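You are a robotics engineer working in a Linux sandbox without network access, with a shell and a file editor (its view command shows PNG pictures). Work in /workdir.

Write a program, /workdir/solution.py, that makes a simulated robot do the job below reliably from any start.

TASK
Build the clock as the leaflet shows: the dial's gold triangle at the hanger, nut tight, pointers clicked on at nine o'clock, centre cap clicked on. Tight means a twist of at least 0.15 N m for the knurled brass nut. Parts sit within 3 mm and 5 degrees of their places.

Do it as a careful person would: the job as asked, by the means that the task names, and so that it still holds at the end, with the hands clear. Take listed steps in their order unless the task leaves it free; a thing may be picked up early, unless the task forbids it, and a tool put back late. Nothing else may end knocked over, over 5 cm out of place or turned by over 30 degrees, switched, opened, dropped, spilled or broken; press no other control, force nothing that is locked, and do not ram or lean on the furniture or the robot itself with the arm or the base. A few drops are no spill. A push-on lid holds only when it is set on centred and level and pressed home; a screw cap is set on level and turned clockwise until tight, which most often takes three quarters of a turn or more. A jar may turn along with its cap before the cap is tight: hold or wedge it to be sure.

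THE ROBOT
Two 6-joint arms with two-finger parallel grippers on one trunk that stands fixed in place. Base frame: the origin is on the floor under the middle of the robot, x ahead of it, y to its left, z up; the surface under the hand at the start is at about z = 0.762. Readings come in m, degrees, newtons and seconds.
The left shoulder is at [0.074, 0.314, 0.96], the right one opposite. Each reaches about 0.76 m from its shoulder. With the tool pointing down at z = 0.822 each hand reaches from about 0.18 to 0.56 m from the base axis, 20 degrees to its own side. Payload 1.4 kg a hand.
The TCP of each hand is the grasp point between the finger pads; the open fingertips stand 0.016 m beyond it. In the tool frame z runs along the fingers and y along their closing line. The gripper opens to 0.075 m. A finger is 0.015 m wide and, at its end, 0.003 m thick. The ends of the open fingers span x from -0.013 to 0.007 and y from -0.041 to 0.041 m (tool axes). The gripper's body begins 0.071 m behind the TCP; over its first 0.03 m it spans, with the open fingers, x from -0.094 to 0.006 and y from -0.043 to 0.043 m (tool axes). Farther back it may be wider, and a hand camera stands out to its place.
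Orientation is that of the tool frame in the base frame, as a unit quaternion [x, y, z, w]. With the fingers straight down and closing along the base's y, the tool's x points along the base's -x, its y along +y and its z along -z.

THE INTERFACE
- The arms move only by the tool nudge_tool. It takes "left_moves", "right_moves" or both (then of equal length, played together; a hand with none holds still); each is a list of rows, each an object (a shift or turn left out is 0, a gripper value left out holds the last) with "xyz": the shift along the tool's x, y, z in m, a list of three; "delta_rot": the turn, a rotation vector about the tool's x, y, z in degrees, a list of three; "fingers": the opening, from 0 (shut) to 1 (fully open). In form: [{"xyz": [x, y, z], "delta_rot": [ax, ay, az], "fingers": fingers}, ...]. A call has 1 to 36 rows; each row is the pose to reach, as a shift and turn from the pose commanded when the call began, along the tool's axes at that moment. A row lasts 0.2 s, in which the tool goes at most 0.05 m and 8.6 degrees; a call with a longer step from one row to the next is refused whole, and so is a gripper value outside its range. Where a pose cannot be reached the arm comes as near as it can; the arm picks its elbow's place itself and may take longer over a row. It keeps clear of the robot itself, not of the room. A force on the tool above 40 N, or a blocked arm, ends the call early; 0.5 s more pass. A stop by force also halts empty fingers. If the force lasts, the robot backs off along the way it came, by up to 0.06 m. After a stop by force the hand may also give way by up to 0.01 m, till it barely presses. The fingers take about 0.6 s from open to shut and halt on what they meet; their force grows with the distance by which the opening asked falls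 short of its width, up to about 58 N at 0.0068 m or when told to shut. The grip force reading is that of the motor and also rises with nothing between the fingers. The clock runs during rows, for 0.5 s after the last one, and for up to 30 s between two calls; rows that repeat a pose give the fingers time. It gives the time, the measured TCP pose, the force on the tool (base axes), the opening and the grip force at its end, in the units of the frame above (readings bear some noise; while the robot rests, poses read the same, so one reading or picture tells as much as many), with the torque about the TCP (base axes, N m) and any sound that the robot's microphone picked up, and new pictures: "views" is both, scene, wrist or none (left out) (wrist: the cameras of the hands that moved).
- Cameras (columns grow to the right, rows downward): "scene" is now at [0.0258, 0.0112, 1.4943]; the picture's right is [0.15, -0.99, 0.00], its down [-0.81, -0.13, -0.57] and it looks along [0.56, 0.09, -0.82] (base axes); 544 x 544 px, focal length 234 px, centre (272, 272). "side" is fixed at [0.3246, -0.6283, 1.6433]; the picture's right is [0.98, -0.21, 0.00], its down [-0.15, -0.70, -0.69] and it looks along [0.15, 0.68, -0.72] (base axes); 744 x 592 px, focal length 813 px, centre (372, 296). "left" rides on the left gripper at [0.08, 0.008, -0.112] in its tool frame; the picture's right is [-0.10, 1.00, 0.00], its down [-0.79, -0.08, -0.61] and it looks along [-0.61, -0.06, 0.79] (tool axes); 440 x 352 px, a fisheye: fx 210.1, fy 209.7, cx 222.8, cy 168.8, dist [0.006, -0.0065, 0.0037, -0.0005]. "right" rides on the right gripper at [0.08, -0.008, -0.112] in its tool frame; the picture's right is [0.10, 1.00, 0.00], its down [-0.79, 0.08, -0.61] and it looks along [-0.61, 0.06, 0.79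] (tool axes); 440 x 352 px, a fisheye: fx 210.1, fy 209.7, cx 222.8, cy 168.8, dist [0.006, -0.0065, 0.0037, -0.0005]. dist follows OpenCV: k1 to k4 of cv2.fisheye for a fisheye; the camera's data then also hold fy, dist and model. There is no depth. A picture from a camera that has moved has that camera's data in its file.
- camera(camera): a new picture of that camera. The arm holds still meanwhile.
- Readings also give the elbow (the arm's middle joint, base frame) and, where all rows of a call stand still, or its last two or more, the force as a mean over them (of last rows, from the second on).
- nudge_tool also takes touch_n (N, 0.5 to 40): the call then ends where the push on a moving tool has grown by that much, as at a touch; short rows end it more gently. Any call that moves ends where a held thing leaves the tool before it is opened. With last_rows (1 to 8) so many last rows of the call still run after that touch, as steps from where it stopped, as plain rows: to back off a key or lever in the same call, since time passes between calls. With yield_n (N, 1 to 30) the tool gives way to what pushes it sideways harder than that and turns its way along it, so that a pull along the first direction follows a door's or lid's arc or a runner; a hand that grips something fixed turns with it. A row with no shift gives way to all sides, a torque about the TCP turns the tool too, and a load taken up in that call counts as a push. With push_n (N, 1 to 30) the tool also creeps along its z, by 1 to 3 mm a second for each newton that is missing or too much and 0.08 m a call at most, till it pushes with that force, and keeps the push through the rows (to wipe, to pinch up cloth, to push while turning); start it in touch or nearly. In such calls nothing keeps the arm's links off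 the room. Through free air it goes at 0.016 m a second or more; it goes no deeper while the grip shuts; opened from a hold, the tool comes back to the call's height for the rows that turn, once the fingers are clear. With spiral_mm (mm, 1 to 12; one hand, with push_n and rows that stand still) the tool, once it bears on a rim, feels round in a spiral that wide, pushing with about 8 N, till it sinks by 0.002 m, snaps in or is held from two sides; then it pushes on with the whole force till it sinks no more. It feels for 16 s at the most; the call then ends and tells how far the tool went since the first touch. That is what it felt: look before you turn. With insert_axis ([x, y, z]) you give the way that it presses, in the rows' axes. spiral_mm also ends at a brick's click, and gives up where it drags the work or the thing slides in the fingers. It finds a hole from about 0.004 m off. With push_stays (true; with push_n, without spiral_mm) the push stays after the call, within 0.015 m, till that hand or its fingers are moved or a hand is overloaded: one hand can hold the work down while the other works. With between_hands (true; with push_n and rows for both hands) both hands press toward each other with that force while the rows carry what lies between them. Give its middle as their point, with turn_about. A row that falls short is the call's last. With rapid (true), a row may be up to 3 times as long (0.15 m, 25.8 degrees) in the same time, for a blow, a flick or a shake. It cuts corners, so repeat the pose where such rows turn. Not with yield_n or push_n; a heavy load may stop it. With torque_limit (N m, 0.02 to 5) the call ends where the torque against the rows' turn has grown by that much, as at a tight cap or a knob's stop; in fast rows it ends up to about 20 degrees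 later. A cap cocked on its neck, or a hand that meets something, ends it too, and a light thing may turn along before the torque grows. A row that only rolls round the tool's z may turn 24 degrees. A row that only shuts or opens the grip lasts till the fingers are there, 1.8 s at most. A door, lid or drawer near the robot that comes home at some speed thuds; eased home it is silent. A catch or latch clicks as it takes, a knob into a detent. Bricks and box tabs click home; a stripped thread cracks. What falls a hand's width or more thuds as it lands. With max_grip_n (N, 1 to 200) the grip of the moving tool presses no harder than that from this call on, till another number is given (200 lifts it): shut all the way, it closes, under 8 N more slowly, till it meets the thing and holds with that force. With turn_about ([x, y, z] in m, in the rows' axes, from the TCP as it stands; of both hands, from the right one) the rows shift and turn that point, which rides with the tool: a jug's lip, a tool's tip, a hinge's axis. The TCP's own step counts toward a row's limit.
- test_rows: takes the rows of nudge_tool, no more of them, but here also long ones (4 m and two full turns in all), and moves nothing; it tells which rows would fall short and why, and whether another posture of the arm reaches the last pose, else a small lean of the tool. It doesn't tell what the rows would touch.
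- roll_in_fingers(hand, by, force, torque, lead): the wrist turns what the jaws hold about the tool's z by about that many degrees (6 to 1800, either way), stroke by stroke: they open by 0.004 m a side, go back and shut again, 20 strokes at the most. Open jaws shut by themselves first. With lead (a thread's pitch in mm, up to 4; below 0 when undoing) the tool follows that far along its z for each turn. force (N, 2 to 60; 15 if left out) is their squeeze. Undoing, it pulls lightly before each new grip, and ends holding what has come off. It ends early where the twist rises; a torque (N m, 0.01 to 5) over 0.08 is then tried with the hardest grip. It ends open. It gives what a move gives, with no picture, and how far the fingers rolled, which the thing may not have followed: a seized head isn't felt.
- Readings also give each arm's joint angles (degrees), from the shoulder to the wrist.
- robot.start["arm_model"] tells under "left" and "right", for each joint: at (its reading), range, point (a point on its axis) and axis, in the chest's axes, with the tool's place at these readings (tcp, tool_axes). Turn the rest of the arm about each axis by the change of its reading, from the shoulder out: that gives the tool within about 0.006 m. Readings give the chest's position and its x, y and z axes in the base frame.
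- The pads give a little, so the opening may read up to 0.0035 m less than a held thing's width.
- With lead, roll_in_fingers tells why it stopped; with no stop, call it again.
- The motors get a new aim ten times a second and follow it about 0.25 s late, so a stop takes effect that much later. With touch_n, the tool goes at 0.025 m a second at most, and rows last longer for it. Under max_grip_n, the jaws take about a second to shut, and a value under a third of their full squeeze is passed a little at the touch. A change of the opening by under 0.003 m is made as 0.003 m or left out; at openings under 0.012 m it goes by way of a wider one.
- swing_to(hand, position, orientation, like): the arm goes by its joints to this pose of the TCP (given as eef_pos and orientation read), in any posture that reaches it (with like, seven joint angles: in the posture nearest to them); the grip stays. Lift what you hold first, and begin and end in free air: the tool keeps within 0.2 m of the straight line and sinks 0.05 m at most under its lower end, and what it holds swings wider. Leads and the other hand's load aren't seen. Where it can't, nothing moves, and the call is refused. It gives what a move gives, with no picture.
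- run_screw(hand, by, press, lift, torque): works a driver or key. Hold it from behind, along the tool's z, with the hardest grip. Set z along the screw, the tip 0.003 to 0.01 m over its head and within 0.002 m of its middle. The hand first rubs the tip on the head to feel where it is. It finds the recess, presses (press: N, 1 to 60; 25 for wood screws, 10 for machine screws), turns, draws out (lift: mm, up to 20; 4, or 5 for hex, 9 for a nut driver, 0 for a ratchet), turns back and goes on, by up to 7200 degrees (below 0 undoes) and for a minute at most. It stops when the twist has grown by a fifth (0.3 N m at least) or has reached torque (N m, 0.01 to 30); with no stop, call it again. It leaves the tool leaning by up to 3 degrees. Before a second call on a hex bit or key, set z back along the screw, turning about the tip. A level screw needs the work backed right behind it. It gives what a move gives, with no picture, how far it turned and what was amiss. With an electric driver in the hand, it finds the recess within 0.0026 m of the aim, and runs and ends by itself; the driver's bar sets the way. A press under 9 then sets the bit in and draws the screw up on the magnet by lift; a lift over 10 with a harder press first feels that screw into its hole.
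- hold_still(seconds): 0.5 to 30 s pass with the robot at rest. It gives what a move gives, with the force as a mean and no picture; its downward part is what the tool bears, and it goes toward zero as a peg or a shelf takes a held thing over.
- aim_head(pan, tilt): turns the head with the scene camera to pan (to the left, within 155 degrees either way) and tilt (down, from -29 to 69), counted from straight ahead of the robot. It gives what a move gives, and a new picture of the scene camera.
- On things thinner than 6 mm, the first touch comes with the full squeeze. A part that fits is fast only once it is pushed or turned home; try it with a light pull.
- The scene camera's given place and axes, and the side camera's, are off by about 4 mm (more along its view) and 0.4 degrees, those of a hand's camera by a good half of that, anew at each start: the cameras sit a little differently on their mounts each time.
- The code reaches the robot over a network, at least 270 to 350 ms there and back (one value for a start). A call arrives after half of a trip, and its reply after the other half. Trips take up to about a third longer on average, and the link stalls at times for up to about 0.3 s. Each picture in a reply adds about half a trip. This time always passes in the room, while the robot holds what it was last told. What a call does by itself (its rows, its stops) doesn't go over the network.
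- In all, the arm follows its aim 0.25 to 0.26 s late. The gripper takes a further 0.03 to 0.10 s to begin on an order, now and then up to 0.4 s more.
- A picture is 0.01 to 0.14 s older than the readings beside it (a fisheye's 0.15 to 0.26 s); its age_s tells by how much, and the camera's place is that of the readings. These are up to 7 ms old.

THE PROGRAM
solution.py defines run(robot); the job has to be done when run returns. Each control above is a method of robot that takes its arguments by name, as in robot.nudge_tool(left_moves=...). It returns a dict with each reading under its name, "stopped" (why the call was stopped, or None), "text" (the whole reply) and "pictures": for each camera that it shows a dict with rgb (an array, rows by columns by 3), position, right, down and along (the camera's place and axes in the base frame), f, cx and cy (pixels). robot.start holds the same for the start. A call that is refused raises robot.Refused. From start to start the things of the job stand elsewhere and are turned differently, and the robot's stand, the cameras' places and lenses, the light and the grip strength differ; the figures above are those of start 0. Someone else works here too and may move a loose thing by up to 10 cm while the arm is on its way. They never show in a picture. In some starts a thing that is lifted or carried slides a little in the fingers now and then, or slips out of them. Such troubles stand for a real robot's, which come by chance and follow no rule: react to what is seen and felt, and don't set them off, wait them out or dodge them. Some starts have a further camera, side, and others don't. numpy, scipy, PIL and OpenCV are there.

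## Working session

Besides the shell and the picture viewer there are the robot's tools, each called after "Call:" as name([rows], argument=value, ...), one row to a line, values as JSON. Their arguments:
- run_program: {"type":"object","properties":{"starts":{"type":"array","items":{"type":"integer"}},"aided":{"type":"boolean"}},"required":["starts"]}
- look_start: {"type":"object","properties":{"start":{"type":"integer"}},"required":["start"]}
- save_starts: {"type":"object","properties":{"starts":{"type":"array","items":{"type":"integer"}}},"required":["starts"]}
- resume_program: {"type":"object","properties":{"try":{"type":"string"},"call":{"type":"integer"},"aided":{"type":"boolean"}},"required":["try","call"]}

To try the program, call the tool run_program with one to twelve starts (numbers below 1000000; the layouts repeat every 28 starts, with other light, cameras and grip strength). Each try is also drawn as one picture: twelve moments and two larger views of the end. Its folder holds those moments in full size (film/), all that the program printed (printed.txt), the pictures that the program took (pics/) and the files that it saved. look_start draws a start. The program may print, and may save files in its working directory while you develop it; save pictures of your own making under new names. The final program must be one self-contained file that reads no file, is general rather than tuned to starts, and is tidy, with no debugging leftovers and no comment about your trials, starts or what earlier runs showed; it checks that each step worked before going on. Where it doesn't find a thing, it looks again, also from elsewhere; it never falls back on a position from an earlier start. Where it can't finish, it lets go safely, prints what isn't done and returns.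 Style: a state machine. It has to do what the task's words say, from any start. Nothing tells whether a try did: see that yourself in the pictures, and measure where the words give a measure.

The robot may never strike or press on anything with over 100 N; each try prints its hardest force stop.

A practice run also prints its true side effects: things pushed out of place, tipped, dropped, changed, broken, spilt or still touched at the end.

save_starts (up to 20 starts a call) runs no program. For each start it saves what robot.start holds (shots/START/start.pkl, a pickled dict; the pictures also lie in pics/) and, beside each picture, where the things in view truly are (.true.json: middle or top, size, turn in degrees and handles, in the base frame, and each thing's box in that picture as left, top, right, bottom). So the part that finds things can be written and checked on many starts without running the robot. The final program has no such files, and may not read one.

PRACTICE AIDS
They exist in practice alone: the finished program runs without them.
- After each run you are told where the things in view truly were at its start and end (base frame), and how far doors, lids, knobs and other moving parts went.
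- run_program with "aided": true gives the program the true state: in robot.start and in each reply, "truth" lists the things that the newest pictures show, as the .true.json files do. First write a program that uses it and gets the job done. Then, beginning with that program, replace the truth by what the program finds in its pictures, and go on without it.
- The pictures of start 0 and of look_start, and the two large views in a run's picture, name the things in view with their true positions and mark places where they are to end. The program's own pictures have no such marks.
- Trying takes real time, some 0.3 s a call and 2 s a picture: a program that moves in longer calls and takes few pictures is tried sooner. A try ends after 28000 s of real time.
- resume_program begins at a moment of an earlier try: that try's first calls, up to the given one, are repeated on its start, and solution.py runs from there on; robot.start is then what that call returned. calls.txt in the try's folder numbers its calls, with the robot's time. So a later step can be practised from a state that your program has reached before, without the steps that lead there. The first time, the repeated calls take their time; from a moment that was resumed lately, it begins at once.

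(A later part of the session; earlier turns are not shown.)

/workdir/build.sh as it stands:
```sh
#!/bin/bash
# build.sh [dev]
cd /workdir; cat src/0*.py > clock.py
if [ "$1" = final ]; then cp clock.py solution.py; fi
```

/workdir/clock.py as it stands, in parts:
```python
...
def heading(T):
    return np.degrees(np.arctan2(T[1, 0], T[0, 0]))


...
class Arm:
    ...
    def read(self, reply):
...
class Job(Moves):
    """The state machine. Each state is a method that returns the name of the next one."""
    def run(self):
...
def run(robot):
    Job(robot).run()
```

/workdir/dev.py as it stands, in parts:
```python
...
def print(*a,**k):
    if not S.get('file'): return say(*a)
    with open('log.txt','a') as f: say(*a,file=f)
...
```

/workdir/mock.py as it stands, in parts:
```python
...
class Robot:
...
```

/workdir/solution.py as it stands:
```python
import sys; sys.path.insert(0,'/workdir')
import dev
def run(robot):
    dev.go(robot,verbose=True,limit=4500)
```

```bash
cd /workdir && cat src/05_arm.py src/06_world.py src/07_parts.py
```

```text
# ---------------------------------------------------------------- the arms

JOINTS = [0, 1, 3, 4, 5, 6]                                # the third reading belongs to no joint
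STIFFNESS = np.array([80, 80, 80, 10, 10, 10.0])           # N m per radian
FRICTION = np.array([0.45, 1.5, 0.9, 1.4, 0.95, 0.85])     # lag of a moving joint behind its command
BACKLASH = np.array([0.17, 0, 0, 0, 0.12, 0.12])
FLEX = np.array([0, 0.035, 0.035, 0.035, 0, 0])
KICK = np.array([[0.95, 3.1, 1.9, 1.6, 1.3, 1.1],          # pulse that just frees a joint, downward
                 [1.0, 2.4, 1.5, 1.8, 1.3, 1.1]])          # and upward in its reading
KICK_RANGE = np.array([1.6, 1.6, 1.6, 2.2, 2.2, 2.2])      # how many times stronger it may have to be
YIELD = np.array([0.5, 1.2, 1.0, 0.5, 0.45, 0.45])         # travel per degree of pulse beyond that
UPRIGHT, SIDEWAYS = (0, 1, 3), (0, 1, 4)                   # joints to pulse, by how the hand is held
FULL_OPENING = 0.075


class Chain:
    """Kinematics of one arm."""

    def __init__(self, start, side):
        model = start['arm_model'][side]
        chest = frame(start['chest position'], np.array(start['chest axes']).T)
        self.zero = np.array(model['at'])[JOINTS]
        self.low, self.high = np.array(model['range'])[JOINTS].T
        self.points = apply(chest, np.array(model['point'])[JOINTS])
        self.axes = unit(np.array(model['axis'])[JOINTS]) @ chest[:3, :3].T
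        self.tool = chest @ frame(model['tcp'], Rotation.from_matrix(np.array(model['tool_axes']).T).as_matrix())

    def forward(self, q):
        """Tool pose and Jacobian (per radian) at these joint angles."""
        T, points, axes = np.eye(4), [], []
        for point, axis, angle in zip(self.points, self.axes, np.radians(q - self.zero)):
            points.append(apply(T, point))
            axes.append(T[:3, :3] @ axis)
            R = rotation(axis * angle)
            T = T @ frame(point - R @ point, R)
        T = T @ self.tool
        return T, np.vstack([np.cross(axes, T[:3, 3] - np.array(points)).T, np.array(axes).T])

    def pose(self, q):
        return self.forward(q)[0]

    def inverse(self, goal, q):
        """Joint angles for a pose, sought from q on; None if there are none."""
        weights = np.array([1, 1, 1, 0.2, 0.2, 0.2])
        for _ in range(40):
            T, J = self.forward(q)
            error, J = twist(goal, T) * weights, J * weights[:, None]
            if np.linalg.norm(error) < 1e-5:
                return q
            step = np.degrees(np.linalg.solve(J.T @ J + 1e-5 * np.eye(6), J.T @ error))
            q = q + step * min(1, 15 / np.abs(step).max())
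        return None

    def margin(self, q):
        """Degrees left to the nearest joint limit or to a stretched elbow."""
        return min((q - self.low).min(), (self.high - q).min(), q[2] - 22)


class Arm:
    """One arm: where it is thought to be, and moves that allow for its friction."""

    def __init__(self, world, side):
        start = world.robot.start
        self.world, self.side, self.sign = world, side, 1 if side == 'left' else -1
        self.chain = Chain(start, side)
        self.read(start)
        self.resync()
        self.offset = np.zeros(6)        # true joint angles less their readings
        self.bias = np.zeros(6)          # what the offsets left unexplained at the last sight
        self.band, self.centre = FRICTION.copy(), np.zeros(6)   # friction as learned: half width and middle
        self.kicks = {joints: KICK.copy() for joints in (UPRIGHT, SIDEWAYS)}
        self.camera = inv(self.reading) @ Shot(start['pictures'][side]).pose
        self.part, self.load = None, None   # the part in the fingers, and its pose in the tool frame

    def read(self, reply):
        place = np.array(reply[self.side + '_eef_pos'])
        self.reading = frame(place, Rotation.from_quat(reply[self.side + '_orientation']).as_matrix())
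        q = np.array(reply[self.side + '_joint angles'])[JOINTS]
        T, J = self.chain.forward(q)
        J = np.radians(J[:3])    # the place is given more finely than the angles
        self.q = q + J.T @ np.linalg.solve(J @ J.T + np.eye(3) * 1e-5, place - T[:3, 3])
        self.opening = reply[self.side + '_gripper_width']
        self.torque = np.array(reply[self.side + '_ft_torque'])

    def resync(self):
        """At the start, and after a stop of either arm, the commanded pose is the measured one."""
        self.command, self.aim, self.anchor = self.q.copy(), self.reading.copy(), None

    @property
    def link(self):
        """Joint readings without the backlash and flex that the command causes."""
        strain = self.command - self.q
        return self.q - BACKLASH * np.clip(strain / 0.08, -1, 1) - FLEX * strain

    @property
    def modelled(self):
        return self.chain.pose(self.link + self.offset)

    @property
    def pose(self):
        return shifted(self.modelled, self.bias)

    def jacobian(self, point=ORIGIN):
        """Jacobian of a point given in the tool frame."""
        T, J = self.chain.forward(self.q + self.offset)
        J[:3] += np.cross(J[3:].T, T[:3, :3] @ point).T
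        return J

    def radial(self, place):
        """Azimuth of a place as seen from the shoulder."""
        x, y, _ = place - self.chain.points[0]
        return np.degrees(np.arctan2(y, x))

    def solve(self, T, near=None):
        if near is None:
            near = np.array([-self.radial(T[:3, 3]), 40, 90, 0, 90, 0])
        q = self.chain.inverse(shifted(T, -self.bias), near + self.offset)
        if q is None or self.chain.margin(q - self.offset) < 0:
            raise OutOfReach(f'the {self.side} arm cannot reach {np.round(T[:3, 3], 3)}')
        return q - self.offset

    def bend(self, poses, margin=5):
        """The elbow's least bend over these poses; zero if one is out of reach or near a joint's limit.

        A nearly straight arm cannot be moved finely.
        """
        q, least = None, np.inf
        for T in poses:
            try:
                q = self.solve(T, q)
            except OutOfReach:
                return 0
            least = min(least, q[2] if self.chain.margin(q) >= margin else 0)
        return least

    def strain_for(self, force, point):
        """Joint commands beyond the links that make a point of the tool push with this force."""
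        return np.degrees(self.jacobian(point)[:3].T @ force / STIFFNESS)

    def play(self, commands, opening=None, **options):
        """Sends joint commands as rows, a row for each unless the step is too long."""
        poses, last = [], self.aim
        for q in commands:
            T = self.chain.pose(q)
            step = twist(T, last)
            count = int(max(np.linalg.norm(step[:3]) / 0.045, np.degrees(np.linalg.norm(step[3:])) / 8)) + 1
            poses += [shifted(last, step * (i + 1) / count) for i in range(count)]
            last = T
        fingers = {} if opening is None else {'fingers': float(np.clip(opening / FULL_OPENING, 0, 1))}
        self.anchor = None
        for first in range(0, len(poses), 36):
            batch = poses[first:first + 36]
            rows = [dict(xyz=T[:3, 3].tolist(), delta_rot=np.degrees(rotation_vector(T[:3, :3])).tolist(), **fingers)
                    for T in inv(self.aim) @ batch]
            reply = self.world.call('nudge_tool', **{self.side + '_moves': rows}, **options)
            if any('out of reach' in key for key in reply):
                self.world.call('swing_to', hand=self.side, position=reply[self.side + '_eef_pos'],
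                                orientation=reply[self.side + '_orientation'], like=reply[self.side + '_joint angles'])
                self.resync()
                raise OutOfReach(f'the {self.side} arm fell short of its way')
            if reply['stopped']:
                for arm in self.world.arms:
                    arm.resync()
                raise Stopped(reply['stopped'])
            self.aim = batch[-1]
        self.command = np.array(commands[-1])

    def track(self, path, opening=None, strain=None, **options):
        """Takes the joints along a path, leading each by its friction; in free air that friction is learned."""
        start = last = self.q
        lag = np.clip(self.command - self.q - self.centre, -self.band, self.band)
        push = self.centre + (0 if strain is None else strain)
        commands = []
        for q in path:
            lag = np.clip(lag + (q - last) * self.band / 0.06, -self.band, self.band)
            commands += [q + push + lag] if commands else [start + push + lag, q + push + lag]
            last = q
        self.play(commands + commands[-1:], opening, **options)
        if strain is None:
            way, miss = np.sign(lag), np.clip(path[-1] - self.q, -1, 1)
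            telling = (np.abs(lag) >= self.band) & (((self.q - start) * way > 0.25) | (miss * way > 0.15))
            self.centre = np.clip(self.centre + 0.3 * miss * telling, -FRICTION, FRICTION)
            self.band = np.clip(self.band + 0.3 * miss * way * telling, 0.4 * FRICTION, 2 * FRICTION)

    def follow(self, poses, opening=None, **options):
        path = [self.q]
        for T in poses:
            path.append(self.solve(T, path[-1]))
        self.track(path[1:], opening, **options)

    def move(self, goal, opening=None, step=0.015, **options):
        """Straight line to a pose, step metres a row."""
        start = self.pose
        way = twist(goal, start)
        count = int(max(np.linalg.norm(way[:3]) / step, np.degrees(np.linalg.norm(way[3:])) / 5)) + 1
        self.follow([shifted(start, way * (i + 1) / count) for i in range(count)], opening, **options)

    def glide(self, goal, opening=None):
        """Straight line in the joints to a pose, for long ways through free air."""
        end = self.solve(goal)
        way = twist(goal, self.pose)
        count = int(max(np.linalg.norm(way[:3]) / 0.025, np.abs(end - self.q).max() / 5)) + 2
        ease = (1 - np.cos(np.linspace(0, np.pi, count + 1)[1:, None])) / 2
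        self.track(self.q + (end - self.q) * ease, opening)

    def relax(self, opening=None, rows=2, **options):
        """Takes the strain off the joints where they stand."""
        self.play([self.link + self.centre] * rows, opening, **options)

    def pulse(self, shift, azimuth, point, look, joints):
        """Moves a point of the tool a little by one short pulse on three joints; look() then tells how far.

        A steady command would first wind a joint up against its friction and then let it jump.
        The shift is along the azimuth, across it and upward; with no height, the coarse shoulder joint is spared.
        """
        kicks, joints, axes = self.kicks[joints], list(joints), about_z(azimuth)
        at = self.link if self.anchor is None else self.anchor
        before, J = apply(self.pose, point), axes.T @ np.radians(self.jacobian(point)[:3])
        wanted, got = np.zeros((2, 6))
        movers = joints if len(shift) == 3 else joints[::2]
        wanted[movers] = np.linalg.solve(J[:len(shift), movers], shift)
        size = np.abs(wanted) * np.linalg.norm(J, axis=0)
        used = (size > [0.0002, 0.0004, 0.0002, 0.0002, 0.0002, 0.0002]) | (size == size.max())
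        way, entry = np.sign(wanted), ((wanted > 0).astype(int), np.arange(6))
        kick = kicks[entry]
        height = kick + 0.8 * np.abs(wanted) / YIELD
        rest = at + self.centre
        rest[joints] = (at + (kicks[1] - kicks[0]) / 4)[joints]
        self.play([rest, np.where(used, at + way * height, rest), rest + wanted * used])
        look()
        got[joints] = np.linalg.solve(J[:, joints], (apply(self.pose, point) - before) @ axes)
        self.anchor = 0.8 * (at + got) + 0.2 * self.link
        freed = got * way > [0.02, 0.04, 0.04, 0.05, 0.05, 0.05]
        change = 0.4 * (height - kick) + np.where(freed, -0.4 * got * way / YIELD, 0.03 * KICK[entry])
        kicks[entry] = np.clip(kick + change * used, 0.5 * KICK[entry], KICK_RANGE * KICK[entry])

    def servo(self, point, goal, look, azimuth, tolerance, tries=25):
        """Pulses a point of the tool to its goal; tolerances are along the azimuth, across it and upward."""
        for _ in range(tries):
            error = (goal - apply(self.pose, point)) @ about_z(azimuth)
            off = np.abs(error) > tolerance
            if not off.any():
                return
            shift = np.sign(error) * np.clip(np.abs(error) - 0.3 * np.array(tolerance), 0, 0.003)
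            self.pulse(shift if off[2] else shift[:2], azimuth, point, look, UPRIGHT)
        raise Trouble(f'the {self.side} hand does not settle in its place')

    def shoot(self):
        return Shot(self.world.call('camera', camera=self.side)['pictures'][self.side])

    def bodies(self):
        """The gripper and its load in the tool frame."""
        load = [(solid, self.load) for solid in SHAPES[self.part]] if self.part else []
        return at_origin(gripper(round(self.opening, 4))) + load


# ---------------------------------------------------------------- where everything is

class Thing:
    """Something that stands on the bench, with the parts that lie on it."""

    def __init__(self, name, height, solids, index):
        self.name, self.height, self.solids = name, height, solids
        self.states = slice(index, index + 4)   # x, y, z and heading in the world's estimate
        self.pose = np.eye(4)
        self.parts = {}                         # poses in the thing's frame

    def names(self):
        """For each body, the part that it belongs to; the dial, which bears the dots, comes first."""
        names = sorted(self.parts, key=lambda name: name != 'dial')
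        return [name for name in names for _ in SHAPES[name]] + [None] * len(self.solids)

    def bodies(self):
        names = sorted(self.parts, key=lambda name: name != 'dial')
        return [(solid, self.parts[name]) for name in names for solid in SHAPES[name]] + at_origin(self.solids)

    def dots(self):
        return apply(self.parts['dial'], DIAL_DOTS) if self.name == 'clock' and 'dial' in self.parts else None

    def place(self, name):
        return self.pose @ self.parts[name]

    def share_of(self, name, fit):
        """How much of one part's outline a fit of this thing has found."""
        own = np.array(self.names())[fit.owners] == name
        return fit.found[own].sum() / max(own.sum(), 8)


class World:
    """The robot, the things, and a Kalman filter over their poses and the arms' joint offsets."""

    def __init__(self, robot):
        self.robot, self.clicked = robot, False
        self.arms = self.left, self.right = Arm(self, 'left'), Arm(self, 'right')
        self.clock = Thing('clock', MOVEMENT_TOP, [BLOCK, MOVEMENT, HANGER] + SHAFT, 12)
        self.hanger = Thing('hanger', MOVEMENT_TOP, [], 24)   # keeps its heading once the clock's is the dial's
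        self.things = {thing.name: thing for thing in (
            self.clock, Thing('dial board', BOARD_TOP, board() + [DIAL_STAND], 16),
            Thing('pointer board', BOARD_TOP, board(), 20), self.hanger)}
        self.covariance = np.diag([np.radians(2.5) ** 2] * 12 + [0.0] * 16)

    def call(self, control, **arguments):
        reply = getattr(self.robot, control)(**arguments)
        if 'left_eef_pos' in reply:
            for arm in self.arms:
                arm.read(reply)
        self.clicked |= 'snap' in str(reply.get('heard'))
        return reply

    def other(self, arm):
        return self.right if arm is self.left else self.left

    def settle(self, thing, pose):
        """Starts a thing's estimate afresh from a rough pose."""
        thing.pose = shifted(pose, (thing.height - pose[2, 3]) * UP)
        self.covariance[thing.states, :] = self.covariance[:, thing.states] = 0
        self.loosen(thing, 0.007, 2.3, 0.001)

    def tie(self, thing, other, degrees):
        """Sets a thing's estimate to that of another, turned by an angle."""
        thing.pose = other.pose @ frame(R=about_z(degrees))
        self.covariance[thing.states, :] = self.covariance[other.states, :]
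        self.covariance[:, thing.states] = self.covariance[:, other.states]

    def loosen(self, thing, shift, degrees, height=0):
        """Allows for a thing having been pushed a little."""
        self.covariance[thing.states, thing.states] += np.diag([shift, shift, height, np.radians(degrees)]) ** 2

    def surroundings(self, arm, skip=()):
        """All bodies but those of some solids, in the frame of the arm's camera."""
        bodies = [body for each in self.arms for body in placed(each.bodies(), each.pose)]
        bodies += [body for each in self.things.values() for body in placed(each.bodies(), each.pose)]
        return placed([body for body in bodies if body[0] not in skip], inv(arm.pose @ arm.camera))

    def sight(self, arm, thing, span=0, learn=True):
        """Finds a thing with a hand camera, within span degrees at first, and corrects the arm's pose by it."""
        guess, pivot = inv(arm.pose @ arm.camera) @ thing.pose, inv(arm.camera)[:3, 3]
        bodies, best = thing.bodies(), None
        others = self.surroundings(arm, [solid for solid, _ in bodies])

        def credit(fit):
            """A few edges are easily matched by chance, so they count only near the guess."""
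            jump = twist(inv(arm.camera @ fit.pose), inv(arm.camera @ guess))
            far = max(np.linalg.norm(jump[:3]) / 0.002, np.degrees(np.linalg.norm(jump[3:]))) > 3.5 + span
            return 0 if far and fit.found.sum() < 80 else fit.share

        for _ in range(2):
            shot = arm.shoot()
            for degrees in (span, span + 4, span + 9):
                start = search(shot, bodies, guess, others, degrees) if degrees else guess
                prior = belief(0.02, 8) if degrees else belief(0.004, 2)
                fit = Fit(shot, bodies, start, others, prior, pivot, dots=thing.dots())
                if best is None or credit(fit) > credit(best) + 0.03:
                    best = fit
                if credit(best) > 0.6:
                    break
            if credit(best) > 0.45:
                seen = arm.camera @ best.pose
                if learn:
                    self.update(arm, thing, seen)
                arm.bias = twist(thing.pose @ inv(seen), arm.modelled)
                return shot, best
        raise NotSeen(f'the {thing.name} does not show in the {arm.side} camera')

    def update(self, arm, thing, seen):
        """Kalman step for a thing seen at this pose in the arm's tool frame."""
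        tool = thing.pose @ inv(seen)
        joints = slice(0, 6) if arm is self.left else slice(6, 12)
        H = np.zeros((6, len(self.covariance)))
        H[:, joints] = arm.jacobian()
        H[:, thing.states] = -np.c_[np.eye(6, 3), np.r_[np.cross(UP, tool[:3, 3] - thing.pose[:3, 3]), UP]]
        self.covariance += np.diag([np.radians(0.03)] * 12 + [0.0001, 0.0001, 0, 0.001] * 3 + [0] * 4) ** 2
        noise = np.diag([0.0015] * 3 + [np.radians(0.4)] * 3) ** 2
        miss = twist(tool, arm.modelled)
        if thing is not self.clock and miss @ np.linalg.solve(H @ self.covariance @ H.T + noise, miss) > 60:
            self.loosen(thing, 0.05, 15)     # someone has moved it
        gain = self.covariance @ H.T @ np.linalg.inv(H @ self.covariance @ H.T + noise)
        change = gain @ miss
        self.covariance -= gain @ H @ self.covariance
        for each, offsets in zip(self.arms, np.degrees(change[:12]).reshape(2, 6)):
            each.offset = each.offset + offsets
        for each in self.things.values():
            x, y, z, turn = change[each.states]
            each.pose = shifted(each.pose, np.array([x, y, z, 0, 0, turn]))

    def measure(self, arm, shot, solids, pose, shift, degrees, span=0, dots=None):
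        """Pose of some solids in the base frame, and the share of their outline that was found.

        shift and degrees say how far off the given pose may be along and about the level line
        of sight, the level line across it and the vertical.
        """
        eye = arm.pose @ arm.camera
        line = pose[:3, 3] - eye[:3, 3]
        axes = eye[:3, :3].T @ about_z(np.degrees(np.arctan2(line[1], line[0])))
        guess, bodies, others = inv(eye) @ pose, at_origin(solids), self.surroundings(arm, solids)
        if span:
            guess = search(shot, bodies, guess, others, span)
        fit = Fit(shot, bodies, guess, others, belief(shift, degrees, axes), reaches=(5, 3, 2, 2), dots=dots)
        return eye @ fit.pose, fit.share


# ---------------------------------------------------------------- the parts

@dataclass
class Part:
    board: str
    home: np.ndarray     # pose on its board
    width: float         # between the fingers
    bore: float          # radius of its hole
    hold: float          # height of the fingertips over its foot
    grip: float          # newtons
    rest: float          # height of its foot on the shaft: where the hand sets it down
    seat: float          # and where it ends
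    angle: float = None  # from twelve o'clock, for a part that has to point somewhere


PARTS = {
    'spacer': Part('dial board', frame([0.05, -0.09, 0.0087]), 0.032, 0.005, -0.0025, 20, 0.004, 0),
    'dial': Part('dial board', frame([0.01, 0.04, 0.046]), 0.0065, 0.0048, 0, 40, 0.007, 0.004, 0),
    'washer': Part('dial board', frame([-0.045, -0.09, 0.0087]), 0.022, 0.0046, -0.0025, 15, 0.014, 0.010),
    'nut': Part('pointer board', frame([0.05, 0.075, 0.0087]), 0.025, 0.0044, 0.002, 30, 0.016, 0.012),
    'hour pointer': Part('pointer board', frame([0.05, -0.0662, 0.0087], about_z(90)),
                         0.016, 0.0031, 0.003, 60, 0.0228, 0.0217, 90),
    'minute pointer': Part('pointer board', frame([-0.0662, -0.03, 0.0087]),
                           0.016, 0.0025, 0.003, 60, 0.0303, 0.0292, 0),
    'cap': Part('pointer board', frame([-0.0453, 0.075, 0.0087]), 0.013, 0.0012, 0.0018, 60, 0.0382, 0.037),
}
CLICKING = ('hour pointer', 'minute pointer', 'cap')
LEDGES = {SHAFT_TOP: 0.0009, 0.0355: 0.0023, 0.0295: 0.0029, 0.0215: 0.0039}   # the shaft's radius under each
TRAVEL_HEIGHT = MOVEMENT_TOP + SHAFT_TOP + 0.035
PITCH = 0.00075          # of the nut's thread
TWIST = 0.26             # N m at which the nut is left; about 0.06 of the reading is the wrist's friction
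DIAL_LEAD = 1.7          # the dial is set ahead by this much, since the nut drags it clockwise


def pinch(place, azimuth, tilt):
    """Tool pose whose fingertips reach down to a place, with the flat of the pads just over it."""
    R = lean(azimuth, tilt)
    return frame(place - np.interp(tilt, (25, 45), (0.0018, 0)) * toward(azimuth) - R @ CORNER, R)


def edgewise(centre, azimuth, dip):
    """Tool pose that takes a level dial by its faces, from the side."""
    R = about_z(azimuth) @ about_y(dip) @ lean(0, 90) @ about_z(-90)
    return frame(centre - DIAL_RADIUS * toward(azimuth) + 0.01 * R[:, 2], R)


def at_rim(centre, azimuth, gap):
    """Tool pose with the upright backs of the shut fingers a gap from the dial's rim."""
    R = lean(azimuth, 38)
    return frame(centre - (DIAL_RADIUS + gap + 0.0095) * toward(azimuth) - 0.014 * UP - R @ CORNER, R)


def over_blade(angle):
    """Whether a finger stands over a pointer whose blade is at this angle from the hand's azimuth."""
    return 46 < abs(wrap(angle)) < 134


def aloft(T):
    """The pose above T with the fingertips at travelling height."""
    return shifted(T, (TRAVEL_HEIGHT - apply(T, CORNER)[2]) * UP)


def slack(part, height):
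    """How far off the shaft's axis a part at this height may be before its next step down."""
    ahead = [radius for top, radius in LEDGES.items() if max(part.rest, height - 0.006) < top < height + 0.0015]
    return np.clip(0.7 * (part.bore - max(ahead)), 0.00045, 0.0012) if ahead else 0.0012
```

```bash
cd /workdir && cat dev.py mock.py
```

```text
"""dev harness: logs, overlays, pickles"""
import sys,pickle,glob,time,traceback,os
sys.path.insert(0,'/workdir')
import clock as C
from clock import *
np.set_printoptions(precision=1,suppress=True,linewidth=190)
S=dict(calls=0,job=None,verbose=False,draw=True,stop=None,reply=None,pics=0)
import builtins
say=builtins.print
def print(*a,**k):
    if not S.get('file'): return say(*a)
    with open('log.txt','a') as f: say(*a,file=f)
def both(*a): print(*a); S.get('file') and not str(a[0]).endswith(': done') and say(*a)
C.print=both
def mm(x): return np.r_[x[:3]*1e3,np.degrees(x[3:])]
def wrapm(cls,name):
    def deco(f):
        old=getattr(cls,name)
        setattr(cls,name,lambda self,*a,**k:f(old,self,*a,**k))
    return deco
C.World.__getstate__=lambda s:{k:v for k,v in s.__dict__.items() if k!='robot'}
_ids={id(s):(n,i) for n,ss in list(SHAPES.items())+[('SHAFT',SHAFT)] for i,s in enumerate(ss)}
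class P(pickle.Pickler):
    def persistent_id(s,o): return _ids.get(id(o)) if isinstance(o,Solid) else None
class U(pickle.Unpickler):
    def persistent_load(s,p): return (SHAFT if p[0]=='SHAFT' else SHAPES[p[0]])[p[1]]
@wrapm(C.World,'call')
def _(old,w,control,**k):
    r=old(w,control,**k); S['calls']+=1
    if r.get('pictures'): S['pics']+=1
    if 'clock' in r: S['reply']=r
    if r.get('truth'): S['truth']={**S.get('truth',{}),**{t['name']:(S['calls'],t) for t in r['truth']}}
    if r.get('stopped'): print('   STOP',S['calls'],r['stopped'])
    if r.get('heard'): print('   HEARD',S['calls'],r['heard'])
    for key in r:
        if key not in w.robot.start and key not in('stopped','pictures','truth') and 'allow' not in key and 'mean' not in key and 'so far' not in key and 'camera' not in key and 'taken' not in key and key!='heard': print('   +',S['calls'],key,r[key])
    return r
def truth(*names):
    for n,(c,t) in S.get('truth',{}).items():
        if any(x in n for x in names) and c>=S['calls']-1 and 'board' not in n and 'centre' in t: print('      T',n[-12:],np.array(t['centre'])*1e3,'yaw',t.get('yaw'),'tilt',t.get('tilt'),t.get('foot_top_z'))
def overlay(shot,fit,tag,others=()):
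    if not S['draw']: return
    s=2; im=cv2.resize(shot.rgb,None,fx=s,fy=s,interpolation=cv2.INTER_CUBIC).clip(0,255).astype(np.uint8)
    if hasattr(fit,'points'):
        for u,g in zip(shot.project(apply(fit.pose,fit.points)),fit.found): cv2.circle(im,tuple(np.round((u+.5)*s-.5).astype(int)),1,(0,255,0) if g else (255,0,0),-1)
    cv2.imwrite(f'd{S["calls"]:04d}_{tag}.jpg',im[:,:,::-1],[1,80])
@wrapm(C.Fit,'__init__')
def _(old,f,shot,*a,**k): old(f,shot,*a,**k); S['fit']=f
@wrapm(C.World,'sight')
def _(old,w,arm,thing,span=0,learn=True):
    before=inv(thing.pose)@arm.pose
    try: shot,fit=old(w,arm,thing,span,learn)
    except NotSeen: overlay(S['shot'],S['fit'],'FAIL'); raise
    if learn or fit.share<.6: overlay(shot,fit,thing.name.split()[0])
    if learn or fit.share<.6: print(f'   sight {S["calls"]} {arm.side[0]} {thing.name[:5]} {fit.share:.2f} n{len(fit.found)} jump',mm(twist(inv(thing.pose)@arm.pose,before)))
    if learn and thing.dots() is not None:
        print('      dial %.1f'%heading(inv(w.hanger.pose)@w.clock.pose),'tri %.1f %.2f'%triangle_angle(shot,fit.pose@thing.parts['dial']),'dots',(fit.owners<0).sum()//2,(fit.found&(fit.owners<0)).sum()//2,'| T',*['%s %s %s %s'%(k,S['truth'][n][1].get('yaw'),S['truth'][n][1].get('tilt'),np.array(S['truth'][n][1]['centre'])*1e3) for k,n in(('d','poured clock dial'),('n','knurled brass nut'),('w','brass washer'),('m','clock movement')) if S.get('truth',{}).get(n,(0,))[0]==S['calls']])
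    return shot,fit
@wrapm(C.Arm,'shoot')
def _(old,a): S['shot']=old(a); return S['shot']
@wrapm(C.World,'measure')
def _(old,w,arm,shot,solids,pose,*a,**k):
    T,share=old(w,arm,shot,solids,pose,*a,**k); n=_ids[id(solids[0])][0]
    if n!='dial' or 'dots' in k:
        overlay(shot,S['fit'],'m_'+n.split()[0]); X=inv(w.clock.pose)@T
        if n!='dial' or not S.get('inpulse'): print(f'   measure {S["calls"]} {n} {share:.2f} n{len(S["fit"].found)} d',mm(twist(T,pose)),'at',X[:3,3]*1e3,'hd %.1f sl %.1f'%(heading(X),slant(X))); truth({'cap':'centre cap','nut':'brass nut'}.get(n,n))
    return T,share
@wrapm(C.Arm,'pulse')
def _(old,a,shift,az,point,look,joints):
    p0=apply(a.pose,point); S['inpulse']=1
    try: old(a,shift,az,point,look,joints)
    finally: S['inpulse']=0
    p=apply(a.pose,point); F=about_z(az); sh=a.world.clock.pose[:3,3]
    if S['verbose']: print('      pulse',S['calls'],'want',shift*1e3,'got',(p-p0)@F*1e3,*(('at',(p-sh)@F*1e3) if np.linalg.norm((p-sh)[:2])<.03 else ()),'kick',np.round(a.kicks[joints][:,list(joints)].ravel()*100).astype(int),'%.2f'%S['fit'].share)
@wrapm(C.Arm,'servo')
def _(old,a,point,goal,look,az,*b,**k):
    c=S['calls']; e=(goal-apply(a.pose,point))@about_z(az)*1e3
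    try: old(a,point,goal,look,az,*b,**k)
    finally: print('   servo',(S['calls']-c)//2,'err',e,'->',(goal-apply(a.pose,point))@about_z(az)*1e3,'J3 %.0f'%a.q[2])
@wrapm(C.Moves,'lower')
def _(old,j,arm,*a,**k):
    c=S['calls']
    try: old(j,arm,*a,**k)
    finally: X=inv(j.clock.pose)@arm.pose@arm.load; print('   lowered',j.name,(S['calls']-c)//2,X[:3,3]*1e3,'hd %.1f'%heading(X),'q',arm.q,arm.side,'open %.1f'%(arm.opening*1e3))
@wrapm(C.Moves,'sink')
def _(old,j,aim,where,*a):
    r=old(j,aim,where,*a); print('   sink aim',aim*1e3,'end',where()*1e3,'touches',len(r)); truth({'cap':'centre cap','nut':'brass nut'}.get(j.name,j.name)); return r
@wrapm(C.Arm,'play')
def _(old,a,*b,**k):
    try: old(a,*b,**k)
    finally:
        if S.get('state')=='press': print('      press',S['calls'],'F',np.array(S['reply'][a.side+'_force']),'strain',a.command-a.q,'open %.1f'%(a.opening*1e3))
@wrapm(C.Moves,'plan')
def _(old,j,arm): r=old(j,arm); print('   plan',arm.side,np.array(r)); return r
@wrapm(C.Moves,'go_to_nut')
def _(old,j): r=old(j); print('   sweep',j.arm.side,np.array(j.strokes)); return r
@wrapm(C.Moves,'rub')
def _(old,j,arm,by): print('   rub %.1f from %.1f'%(by,j.dial_angle)); old(j,arm,by)
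@wrapm(C.Thing,'share_of')
def _(old,t,n,fit): r=old(t,n,fit); print('      shown %.2f'%r); return r
@wrapm(C.Moves,'find')
def _(old,j,wanted,**k):
    old(j,wanted,**k)
    for n in wanted: T=j.world.things[n].pose; print('   found',n,T[:3,3]*1e3,'%.0f'%heading(T))
@wrapm(C.Moves,'turn')
def _(old,j,arm,by,**k):
    t0=arm.torque[2]; h0=heading(arm.pose)
    try: old(j,arm,by,**k)
    finally: print('   stroke',S['calls'],'torque %.2f -> %.2f'%(t0,arm.torque[2]),'F',np.array(S['reply'][arm.side+'_force']),'grip',S['reply'][arm.side+'_grip_force'],'turn %.1f of %.1f'%(wrap(heading(arm.pose)-h0),by),'open %.1f'%(arm.opening*1e3),k)
class Stop(Exception): pass
@wrapm(C.Job,'step')
def _(old,j,state):
    tag=state+'_'+j.name.split()[0]; S['job']=j; S['state']=state
    if S.pop('first',None): return S['begin']
    if state not in('choose','done'):
        with open(f'j{S["calls"]:04d}_{tag}.pkl','wb') as f: P(f).dump(j)
        print(f'== {tag} call {S["calls"]} pics {S["pics"]} t {S["reply"]["clock"] if S["reply"] else 0} real {time.time()-S["t0"]:.0f}')
    if S['stop'] and tag.startswith(S['stop']): raise Stop
    if time.time()-S['t0']>S.get('limit',1e9): raise Stop
    return old(j,state)
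def load(run,call,robot=None):
    j=U(open(sorted(glob.glob(f'/workdir/runs/{run}*/j{call:04d}_*.pkl'),key=os.path.getmtime)[-1],'rb')).load(); j.world.robot=robot; S['calls']=call; return j
def go(robot,run=None,call=0,state=None,**k):
    S['file']=True; S.update(k); S['t0']=time.time()
    j=load(run,call,robot) if run else Job(robot)
    if state: S['first']=True; S['begin']=state
    try: j.run()
    except Stop: pass
    except Exception: both(traceback.format_exc())
    both('END call',S['calls'],'pics',S['pics'],'real %.0f'%(time.time()-S['t0']),'cpu %.0f'%time.process_time()); return j
"""kinematic mock: checks reach and python errors of the whole job on all layouts"""
import sys,pickle,time,types
import clock as C
from clock import *
np.set_printoptions(precision=0,suppress=True,linewidth=220)
lay=np.load('v/layout.npy')
class Robot:
    class Refused(Exception): pass
    def __init__(s,n):
        s.start=pickle.load(open(f'shots/{n}/start.pkl','rb')); s.r={k:v for k,v in s.start.items()}; s.l=lay[n%28]
        s.ch={d:Chain(s.start,d) for d in('left','right')}; s.q={d:np.array(s.start[d+'_joint angles'])[JOINTS] for d in s.ch}
        s.aim={d:frame(s.start[d+'_eef_pos'],Rotation.from_quat(s.start[d+'_orientation']).as_matrix()) for d in s.ch}; s.c=dict(s.q); s.n=0; s.notes=[]; s.dial=30.; s.turn=0; s.bear=0; s.hard=0; s.dropped=set(); s.rng=np.random.default_rng(n+SEED); s.empty=False
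    def nudge_tool(s,**k):
        s.n+=1; d='left' if 'left_moves' in k else 'right'; A=s.aim[d]; ch=s.ch[d]; r=dict(s.r,stopped=None); last=A; j=s.job; assert 0<len(k[d+'_moves'])<=36
        for row in k[d+'_moves']:
            T=A@frame(row['xyz'],rotation(np.radians(row['delta_rot']))); t=twist(T,last); last=T
            assert np.linalg.norm(t[:3])<=.05 and np.degrees(np.linalg.norm(t[3:]))<=8.6
            c=ch.inverse(T,s.c[d])
            if c is None or min((c-ch.low).min(),(ch.high-c).min())<-.01: s.notes.append(f'ROW! {s.state} {j.name} {d} {c}'); continue
            s.c[d]=c
            if not s.bear: s.q[d]=np.clip(s.q[d],c-FRICTION,c+FRICTION)
            if 'fingers' in row:
                w=row['fingers']*.075
                s.r[d+'_gripper_width']=w if w>0 or s.state=='turn_dial' else j.part.width-.001
            tip=apply(ch.pose(s.q[d]),CORNER); o=s.ch['left' if d=='right' else 'right'].pose(s.q['left' if d=='right' else 'right'])
            s.near=min(getattr(s,'near',9),np.linalg.norm(o[:3,3]-tip))
        s.aim[d]=last; r=s.put(d)
        if s.bear: s.bear+=1
        if s.bear>6 and s.state==('push' if PUSH else 'press'): r['heard']='snap'
        if s.state=='tighten': s.hard+=1; r[d+'_ft_torque']=[0,0,.3*(s.hard>30)]
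        if s.state=='thread' and j.name in DROP and j.name not in s.dropped:
            s.dropped.add(j.name); s.r[d+'_gripper_width']=r[d+'_gripper_width']=0; r['stopped']='left'
            for e in s.ch: s.aim[e]=s.ch[e].pose(s.q[e]); s.c[e]=s.q[e]
        return r
    def put(s,d):
        T=s.ch[d].pose(s.q[d]); s.r[d+'_eef_pos']=T[:3,3]; s.r[d+'_orientation']=Rotation.from_matrix(T[:3,:3]).as_quat(); s.r[d+'_joint angles']=np.insert(s.q[d],2,0); return dict(s.r,stopped=None)
    def camera(s,camera): return dict(s.r,stopped=None)
def find(j,wanted,again=False):
    for a in j.world.arms: j.park(a)
    l=j.world.robot.l
    for n,(x,y,a) in {'clock':(.53,l[1],0),'dial board':(l[2],l[1]+l[3],l[4]),'pointer board':(l[5],l[1]+l[6],l[7])}.items(): j.world.settle(j.world.things[n],frame([x,y,0],about_z(a)))
C.Moves.find=find
class F:
    share=1
    def __init__(s,shot,b,g,*a,**k): s.pose=g
C.Fit=F; C.Thing.share_of=lambda *a:1; C.Arm.shoot=lambda a:None
C.World.sight=lambda *a,**k:(None,F(None,None,np.eye(4)))
C.triangle_angle=lambda *a:(0,1)
import os
PUSH=os.environ.get('PUSH'); SEED=int(os.environ.get('SEED',0)); DROP=[n for n in PARTS if n[:3] in os.environ.get('DROP','')]
obear=C.Moves.bear_down
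def bear(j,*a,**k):
    j.world.robot.bear=1; obear(j,*a,**k); j.world.robot.bear=0
C.Moves.bear_down=bear
def likely(j,arm,shot):
    g=j.world.robot.rng; u=g.random()**2; p=(1-u)*(j.board.pose@j.part.home)[:3,3]+u*j.shaft+g.normal(size=3)*.025
    b=np.abs(apply(inv(j.board.pose),p)[:2]); r=np.hypot(*(p-j.shaft)[:2])
    p[2]=.828 if r<.07 and 'dial' in j.clock.parts else BOARD_TOP if (b<BOARD_HALF).all() else .74
    a=g.uniform(-180,180); j.world.robot.notes.append(f'[drop r{r*1e3:.0f} z{p[2]:.3f} {a:.0f}]'); return [frame(p,about_z(a))]
C.Moves.likely_poses=likely
C.World.measure=lambda w,arm,shot,solids,pose,*a,**k:(pose,1)
C.Moves.see_dial=lambda j,arm,g,span=0: frame(g[:3,3],about_z(j.world.robot.dial))
def survey_part(j,arm): j.overlook(arm,20*j.variation,back=.01,height=.08); return j.clock.parts[j.name]
C.Moves.survey_part=survey_part
def pulse(a,shift,az,point,look,joints):
    r=a.world.robot; J=about_z(az).T@np.radians(a.jacobian(point)[:3]); m=list(joints); d=np.zeros(6); d[m]=np.linalg.solve(J[:,m],np.r_[shift,0][:3])
    r.q[a.side]=r.q[a.side]+d; a.read(r.put(a.side)); look()
    u=unit(J[:,m[1]]),unit(J[:,m[2]]); r.cond[r.state[:2]+r.job.name[:2]]=(a.side[0],round(a.q[2]),round(np.degrees(np.arccos(abs(u[0]@u[1])))))
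C.Arm.pulse=pulse
orub=C.Moves.rub
def rub(j,arm,by): orub(j,arm,by); j.world.robot.dial+=by*.9
C.Moves.rub=rub
ostep=C.Job.step
def step(j,st):
    r=j.world.robot; r.state=st
    if st=='tighten' and not r.turn and UNDO: r.turn=1; j.world.tie(j.clock,j.world.hanger,-5); r.dial=-5
    if st=='thread': r.notes.append(f'{j.name[:2]}:{j.arm.side[0]}{j.grasp[0]}/{j.grasp[1]:.0f}')
    if st=='tighten': r.notes.append(f'sw:{j.arm.side[0]}{np.array(j.strokes)}')
    return ostep(j,st)
C.Job.step=step
UNDO=os.environ.get('UNDO')
for n in map(int,sys.argv[1:]):
    r=Robot(n); r.cond={}; j=r.job=Job(r); out=[]; C.print=lambda x:out.append(x); t=time.time(); j.run()
    print(n,'y%.2f'%r.l[1],*[x for x in out if not x.endswith('done')],'calls',r.n,'near %.3f'%r.near,*dict.fromkeys(r.notes),'| minJ3',min(r.cond.items(),key=lambda x:x[1][1]),'cond',min(r.cond.items(),key=lambda x:x[1][2]),'%.0fs'%(time.time()-t),flush=True)
```

```bash
cd /workdir && ./build.sh && cat > t31.py <<'EOF'
import sys,traceback
sys.argv=['mock.py']
exec(open('mock.py').read())
os_=C.Job.step
def st(j,s):
    try: return os_(j,s)
    except Trouble:
        print('STATE',s); traceback.print_exc(limit=-5); 
        print(j.strokes, j.arm.q, heading(j.arm.pose)); raise
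C.Job.step=st
r=Robot(0); r.cond={}; j=r.job=Job(r); j.run(); print(r.notes)
EOF
timeout 500 python3 t31.py 2>&1 | tail -40
```

```text
Traceback (most recent call last):
  File "/workdir/clock.py", line 1511, in step
    return getattr(self, state)()
           ~~~~~~~~~~~~~~~~~~~~^^
  File "/workdir/clock.py", line 1796, in tighten
    before, met = met, self.stroke(first, last, grip=48, steps=int((first - last) / 7))
                       ~~~~~~~~~~~^^^^^^^^^^^^^^^^^^^^^^^^^^^^^^^^^^^^^^^^^^^^^^^^^^^^^
  File "/workdir/clock.py", line 1459, in stroke
    arm.follow([self.at_nut(azimuth, 0.011) for azimuth in way], part.width + 0.015)
    ~~~~~~~~~~^^^^^^^^^^^^^^^^^^^^^^^^^^^^^^^^^^^^^^^^^^^^^^^^^^^^^^^^^^^^^^^^^^^^^^
  File "/workdir/clock.py", line 757, in follow
    path.append(self.solve(T, path[-1]))
                ~~~~~~~~~~^^^^^^^^^^^^^
  File "/workdir/clock.py", line 688, in solve
    raise OutOfReach(f'the {self.side} arm cannot reach {np.round(T[:3, 3], 3)}')
clock.OutOfReach: the left arm cannot reach [1. 0. 1.]
spacer: done
dial: done
washer: done
STATE tighten
(28, np.float64(33.40932548589062), np.float64(-71.59067451410938)) [ 10.  49.  89.  44.  88. -61.] 108.35677485267148
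nut: the left arm cannot reach [1. 0. 1.]
nut: done
hour pointer: done
minute pointer: done
cap: done
The clock is built.
['sp:l26/-17', 'wa:l26/-17', 'nu:l40/-17', 'sw:l[ 28.  33. -72.]', 'sw:l[ 28.  33. -72.]', 'ho:r48/50', 'mi:l36/-25', 'ca:l26/-17']
```

```bash
cd /workdir && cat src/01_geometry.py src/02_solids.py
```

```text
"""Builds the poured clock: spacer, dial, washer, nut, hour pointer, minute pointer, cap.

The arms are soft and their readings are off by millimetres, so every fine move is
steered by the hand cameras: models of the things are fitted to the edges in each
picture, and short pulses on the joints take out what error is left.

Lengths are in metres, angles in degrees, and poses are 4 x 4 matrices.
"""
from collections import Counter
from contextlib import suppress
from dataclasses import dataclass
from functools import lru_cache
from itertools import product

import cv2
import numpy as np
from scipy.ndimage import gaussian_filter1d
from scipy.spatial import ConvexHull
from scipy.spatial.transform import Rotation


class Trouble(Exception):
    """A step did not work out."""


class OutOfReach(Trouble):
    """An arm cannot take a pose."""


class NotSeen(Trouble):
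    """A thing does not show where it was expected."""


class Stopped(Trouble):
    """The robot cut a move short."""


# ---------------------------------------------------------------- geometry

UP = np.array([0.0, 0.0, 1.0])
ORIGIN = np.zeros(3)


def rotation(vector):
    """Matrix of a rotation vector given in radians."""
    return cv2.Rodrigues(np.array(vector, float))[0]


def rotation_vector(R):
    return Rotation.from_matrix(R).as_rotvec()


def about_y(degrees):
    return rotation([0, np.radians(degrees), 0])


def about_z(degrees):
    return rotation([0, 0, np.radians(degrees)])


def frame(place=ORIGIN, R=np.eye(3)):
    T = np.eye(4)
    T[:3, :3], T[:3, 3] = R, place
    return T


def inv(T):
    return frame(-T[:3, :3].T @ T[:3, 3], T[:3, :3].T)


def apply(T, points):
    return np.asarray(points) @ T[:3, :3].T + T[:3, 3]


def unit(v):
    return v / np.maximum(np.linalg.norm(v, axis=-1, keepdims=True), 1e-12)


def twist(A, B):
    """Shift and rotation vector that take pose B to pose A."""
    return np.r_[A[:3, 3] - B[:3, 3], rotation_vector(A[:3, :3] @ B[:3, :3].T)]


def shifted(T, step):
    """Pose T moved by a shift or by a twist."""
    R = rotation(step[3:]) @ T[:3, :3] if len(step) > 3 else T[:3, :3]
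    return frame(T[:3, 3] + step[:3], R)


def turned(T, pivot, R):
    """Pose T turned by R about a point."""
    return frame(pivot - R @ pivot, R) @ T


def wrap(degrees):
    return (degrees + 180) % 360 - 180


def heading(T):
    return np.degrees(np.arctan2(T[1, 0], T[0, 0]))


def slant(T):
    """Angle between the z axes of T and of the frame it is given in."""
    return np.degrees(np.arccos(np.clip(T[2, 2], -1, 1)))


def toward(azimuth):
    return about_z(azimuth)[:, 0]


def lean(azimuth, tilt):
    """Tool orientation: fingers down, then tilted to point along the azimuth."""
    return about_z(azimuth) @ about_y(-tilt) @ np.diag([-1.0, 1.0, -1.0])


# ---------------------------------------------------------------- shapes of the things

class Solid:
    """A convex body of one material."""

    def __init__(self, points, material):
        points = np.asarray(points, float)
        hull = ConvexHull(points)
        self.material = material
        self.middle = points.mean(0)
        self.size = np.linalg.norm(points - self.middle, axis=1).max()
        self.planes, face = np.unique(np.round(hull.equations, 7), axis=0, return_inverse=True)
        face = face.ravel()
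        edges = np.array([(*np.delete(hull.simplices[i], k), face[i], face[j])
                          for i in range(len(face)) for k, j in enumerate(hull.neighbors[i])
                          if j > i and face[i] != face[j]])
        self.starts, self.ends, self.faces = points[edges[:, 0]], points[edges[:, 1]], edges[:, 2:]

    def outline(self, eye, step):
        """Points on the outline seen from eye, step radians apart, with their outward normals."""
        facing = self.planes[:, :3] @ eye + self.planes[:, 3] > 0
        rim = facing[self.faces[:, 0]] != facing[self.faces[:, 1]]
        if not rim.any():
            return np.zeros((0, 3)), np.zeros((0, 3))
        a, b = self.starts[rim] - eye, self.ends[rim] - eye
        cross = np.cross(a, b)
        normals = unit(cross) * np.sign(np.sum(cross * (a + eye - self.middle), 1))[:, None]
        arcs = np.arctan2(np.linalg.norm(cross, axis=1), np.sum(a * b, 1))
        total = np.r_[0, np.cumsum(arcs)]
        along = np.arange(step / 2, total[-1], step)
        i = np.searchsorted(total, along) - 1
        share = (along - total[i]) / arcs[i]
        near = share * np.linalg.norm(a, axis=1)[i]
        share = near / (near + (1 - share) * np.linalg.norm(b, axis=1)[i])
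        return eye + a[i] + (b[i] - a[i]) * share[:, None], normals[i]

    def hit(self, eye, rays):
        """Distance along each ray to the body, infinite for a miss."""
        distance = np.full(len(rays), np.inf)
        near = np.linalg.norm(np.cross(rays, self.middle - eye), axis=1) < self.size
        slope = rays[near] @ self.planes[:, :3].T
        with np.errstate(divide='ignore', invalid='ignore'):
            t = -(self.planes[:, :3] @ eye + self.planes[:, 3]) / slope
        enter, leave = np.where(slope < 0, t, 0).max(1), np.where(slope >= 0, t, np.inf).min(1)
        distance[near] = np.where((enter < leave) & (enter > 0), enter, np.inf)
        return distance


def box(xs, ys, zs, material):
    return Solid([(x, y, z) for x in xs for y in ys for z in zs], material)


def lathe(profile, material, at=(0, 0), sides=32):
    """Body of revolution from a list of (radius, height)."""
    angles = np.arange(sides) * 2 * np.pi / sides
    grow = 2 / (1 + np.cos(np.pi / sides))
    return Solid([(at[0] + grow * r * np.cos(a), at[1] + grow * r * np.sin(a), z)
                  for r, z in profile for a in angles], material)


def disc(radius, bottom, top, material, at=(0, 0), sides=32):
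    return lathe([(radius, bottom), (radius, top)], material, at, sides)


def rounded_block(half, radius, bottom, top, material):
    profile = [(radius, bottom), (radius, top - radius), (0.707 * radius, top - 0.293 * radius), (0, top)]
    return Solid([(sx * (half - radius + r * np.cos(a)), sy * (half - radius + r * np.sin(a)), z)
                  for sx in (1, -1) for sy in (1, -1) for a in np.radians([0, 45, 90])
                  for r, z in profile], material)


def pointer(length, widest_at, half_width):
    blade = [(x, side * y, z) for x, y in ((0.006, 0.00286), (widest_at, half_width), (length, 0.0002))
             for side in (1, -1) for z in (0, 0.0024)]
    return [disc(0.008, 0, 0.0065, 'black'), Solid(blade, 'black')]


def board():
    return [box((-0.10, 0.10), (-0.12, 0.12), (-0.00005, 0), 'wood'),
            box((-0.09998, 0.09998), (-0.11998, 0.11998), (-0.0088, -0.00005), 'shaded wood')]


@lru_cache(None)
def gripper(opening):
    """Fingers (the first four bodies) and gripper body in the tool frame."""
    knuckle = [(0.006, 0, -0.0104), (0.006, 0.0075, -0.0104),
               (-0.0269, 0.0004, -0.0104), (-0.0269, 0.004, -0.0104)]
    tip = [(x, y, 0.016) for x in (0.006, -0.0063) for y in (0.00015, 0.00277)]
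    root = [(0.009, 0.0208, -0.05), (0.009, 0.004, -0.05), (-0.05, 0.004, -0.05), (-0.05, 0.012, -0.05)]
    fingers = [Solid([(x, side * (opening / 2 + y), z) for x, y, z in knuckle + end], 'robot')
               for side in (1, -1) for end in (tip, root)]
    wide = opening / 2 + 0.032
    return fingers + [box((-0.094, 0.010), (-wide, wide), (-0.07, -0.048), 'robot'),
                      box((-0.094, 0.012), (-0.055, 0.055), (-0.13, -0.06), 'robot')]


CORNER = np.array([0.006, 0.0, 0.016])   # lowest edge of the fingertips of a tilted tool
HAND_POINTS = np.vstack([np.mgrid[-0.094:0.012:6j, -0.058:0.058:6j, -0.13:-0.048:5j].reshape(3, -1).T,
                         np.mgrid[-0.02:0.006:2j, -0.025:0.025:3j, -0.03:0.016:3j].reshape(3, -1).T])
BENCH = box((0.25, 0.8), (-0.7, 0.7), (0.73, 0.74), 'table')

# The clock's frame: origin on top of the movement, z up the shaft, x toward the hanger.
MOVEMENT_TOP = 0.818
SHAFT_TOP = 0.042
BLOCK = box((-0.0422, 0.0422), (-0.0422, 0.0422), (-0.067, -0.007), 'wood')
MOVEMENT = rounded_block(0.0287, 0.0042, -0.007, 0.0002, 'black')
HANGER = box((0.028, 0.098), (-0.007, 0.007), (-0.005, -0.003), 'steel')
SHAFT = [lathe([(0.0039, 0), (0.0039, 0.0203), (0.0029, 0.0215)], 'brass', sides=20),
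         disc(0.0029, 0.0215, 0.0295, 'white', sides=16),
         disc(0.0023, 0.0295, 0.0355, 'brass', sides=16),
         disc(0.0009, 0.0355, 0.042, 'steel', sides=12)]

# A board's frame: origin in the middle of its top.
BOARD_TOP = 0.7485
BOARD_HALF = (0.10, 0.12)
DIAL_STAND = disc(0.03, 0, 0.046, 'wood', at=(0.01, 0.04))

# A part's frame: origin in the middle of its foot, x toward its tip or its triangle.
DIAL_RADIUS, DIAL_THICKNESS = 0.075, 0.0056
DIAL_DOTS = np.array([apply(frame(R=about_z(30 * hour)), [0.0632, 0, DIAL_THICKNESS])
                      for hour in range(1, 12)])
DOME = [(0.0065 * np.cos(a), 0.0066 + 0.0034 * np.sin(a)) for a in np.radians([0, 25, 50, 75, 89])]
SHAPES = {
    'spacer': [disc(0.016, 0, 0.004, 'black')],
    'dial': [disc(DIAL_RADIUS, 0, DIAL_THICKNESS, 'resin', sides=90)],
    'washer': [disc(0.011, 0, 0.002, 'brass')],
    'nut': [disc(0.0125, 0, 0.0075, 'brass')],
    'hour pointer': pointer(0.0437, 0.0267, 0.00675),
    'minute pointer': pointer(0.0625, 0.0397, 0.00486),
    'cap': [lathe([(0.0065, 0)] + DOME, 'brass', sides=24)],
}
```

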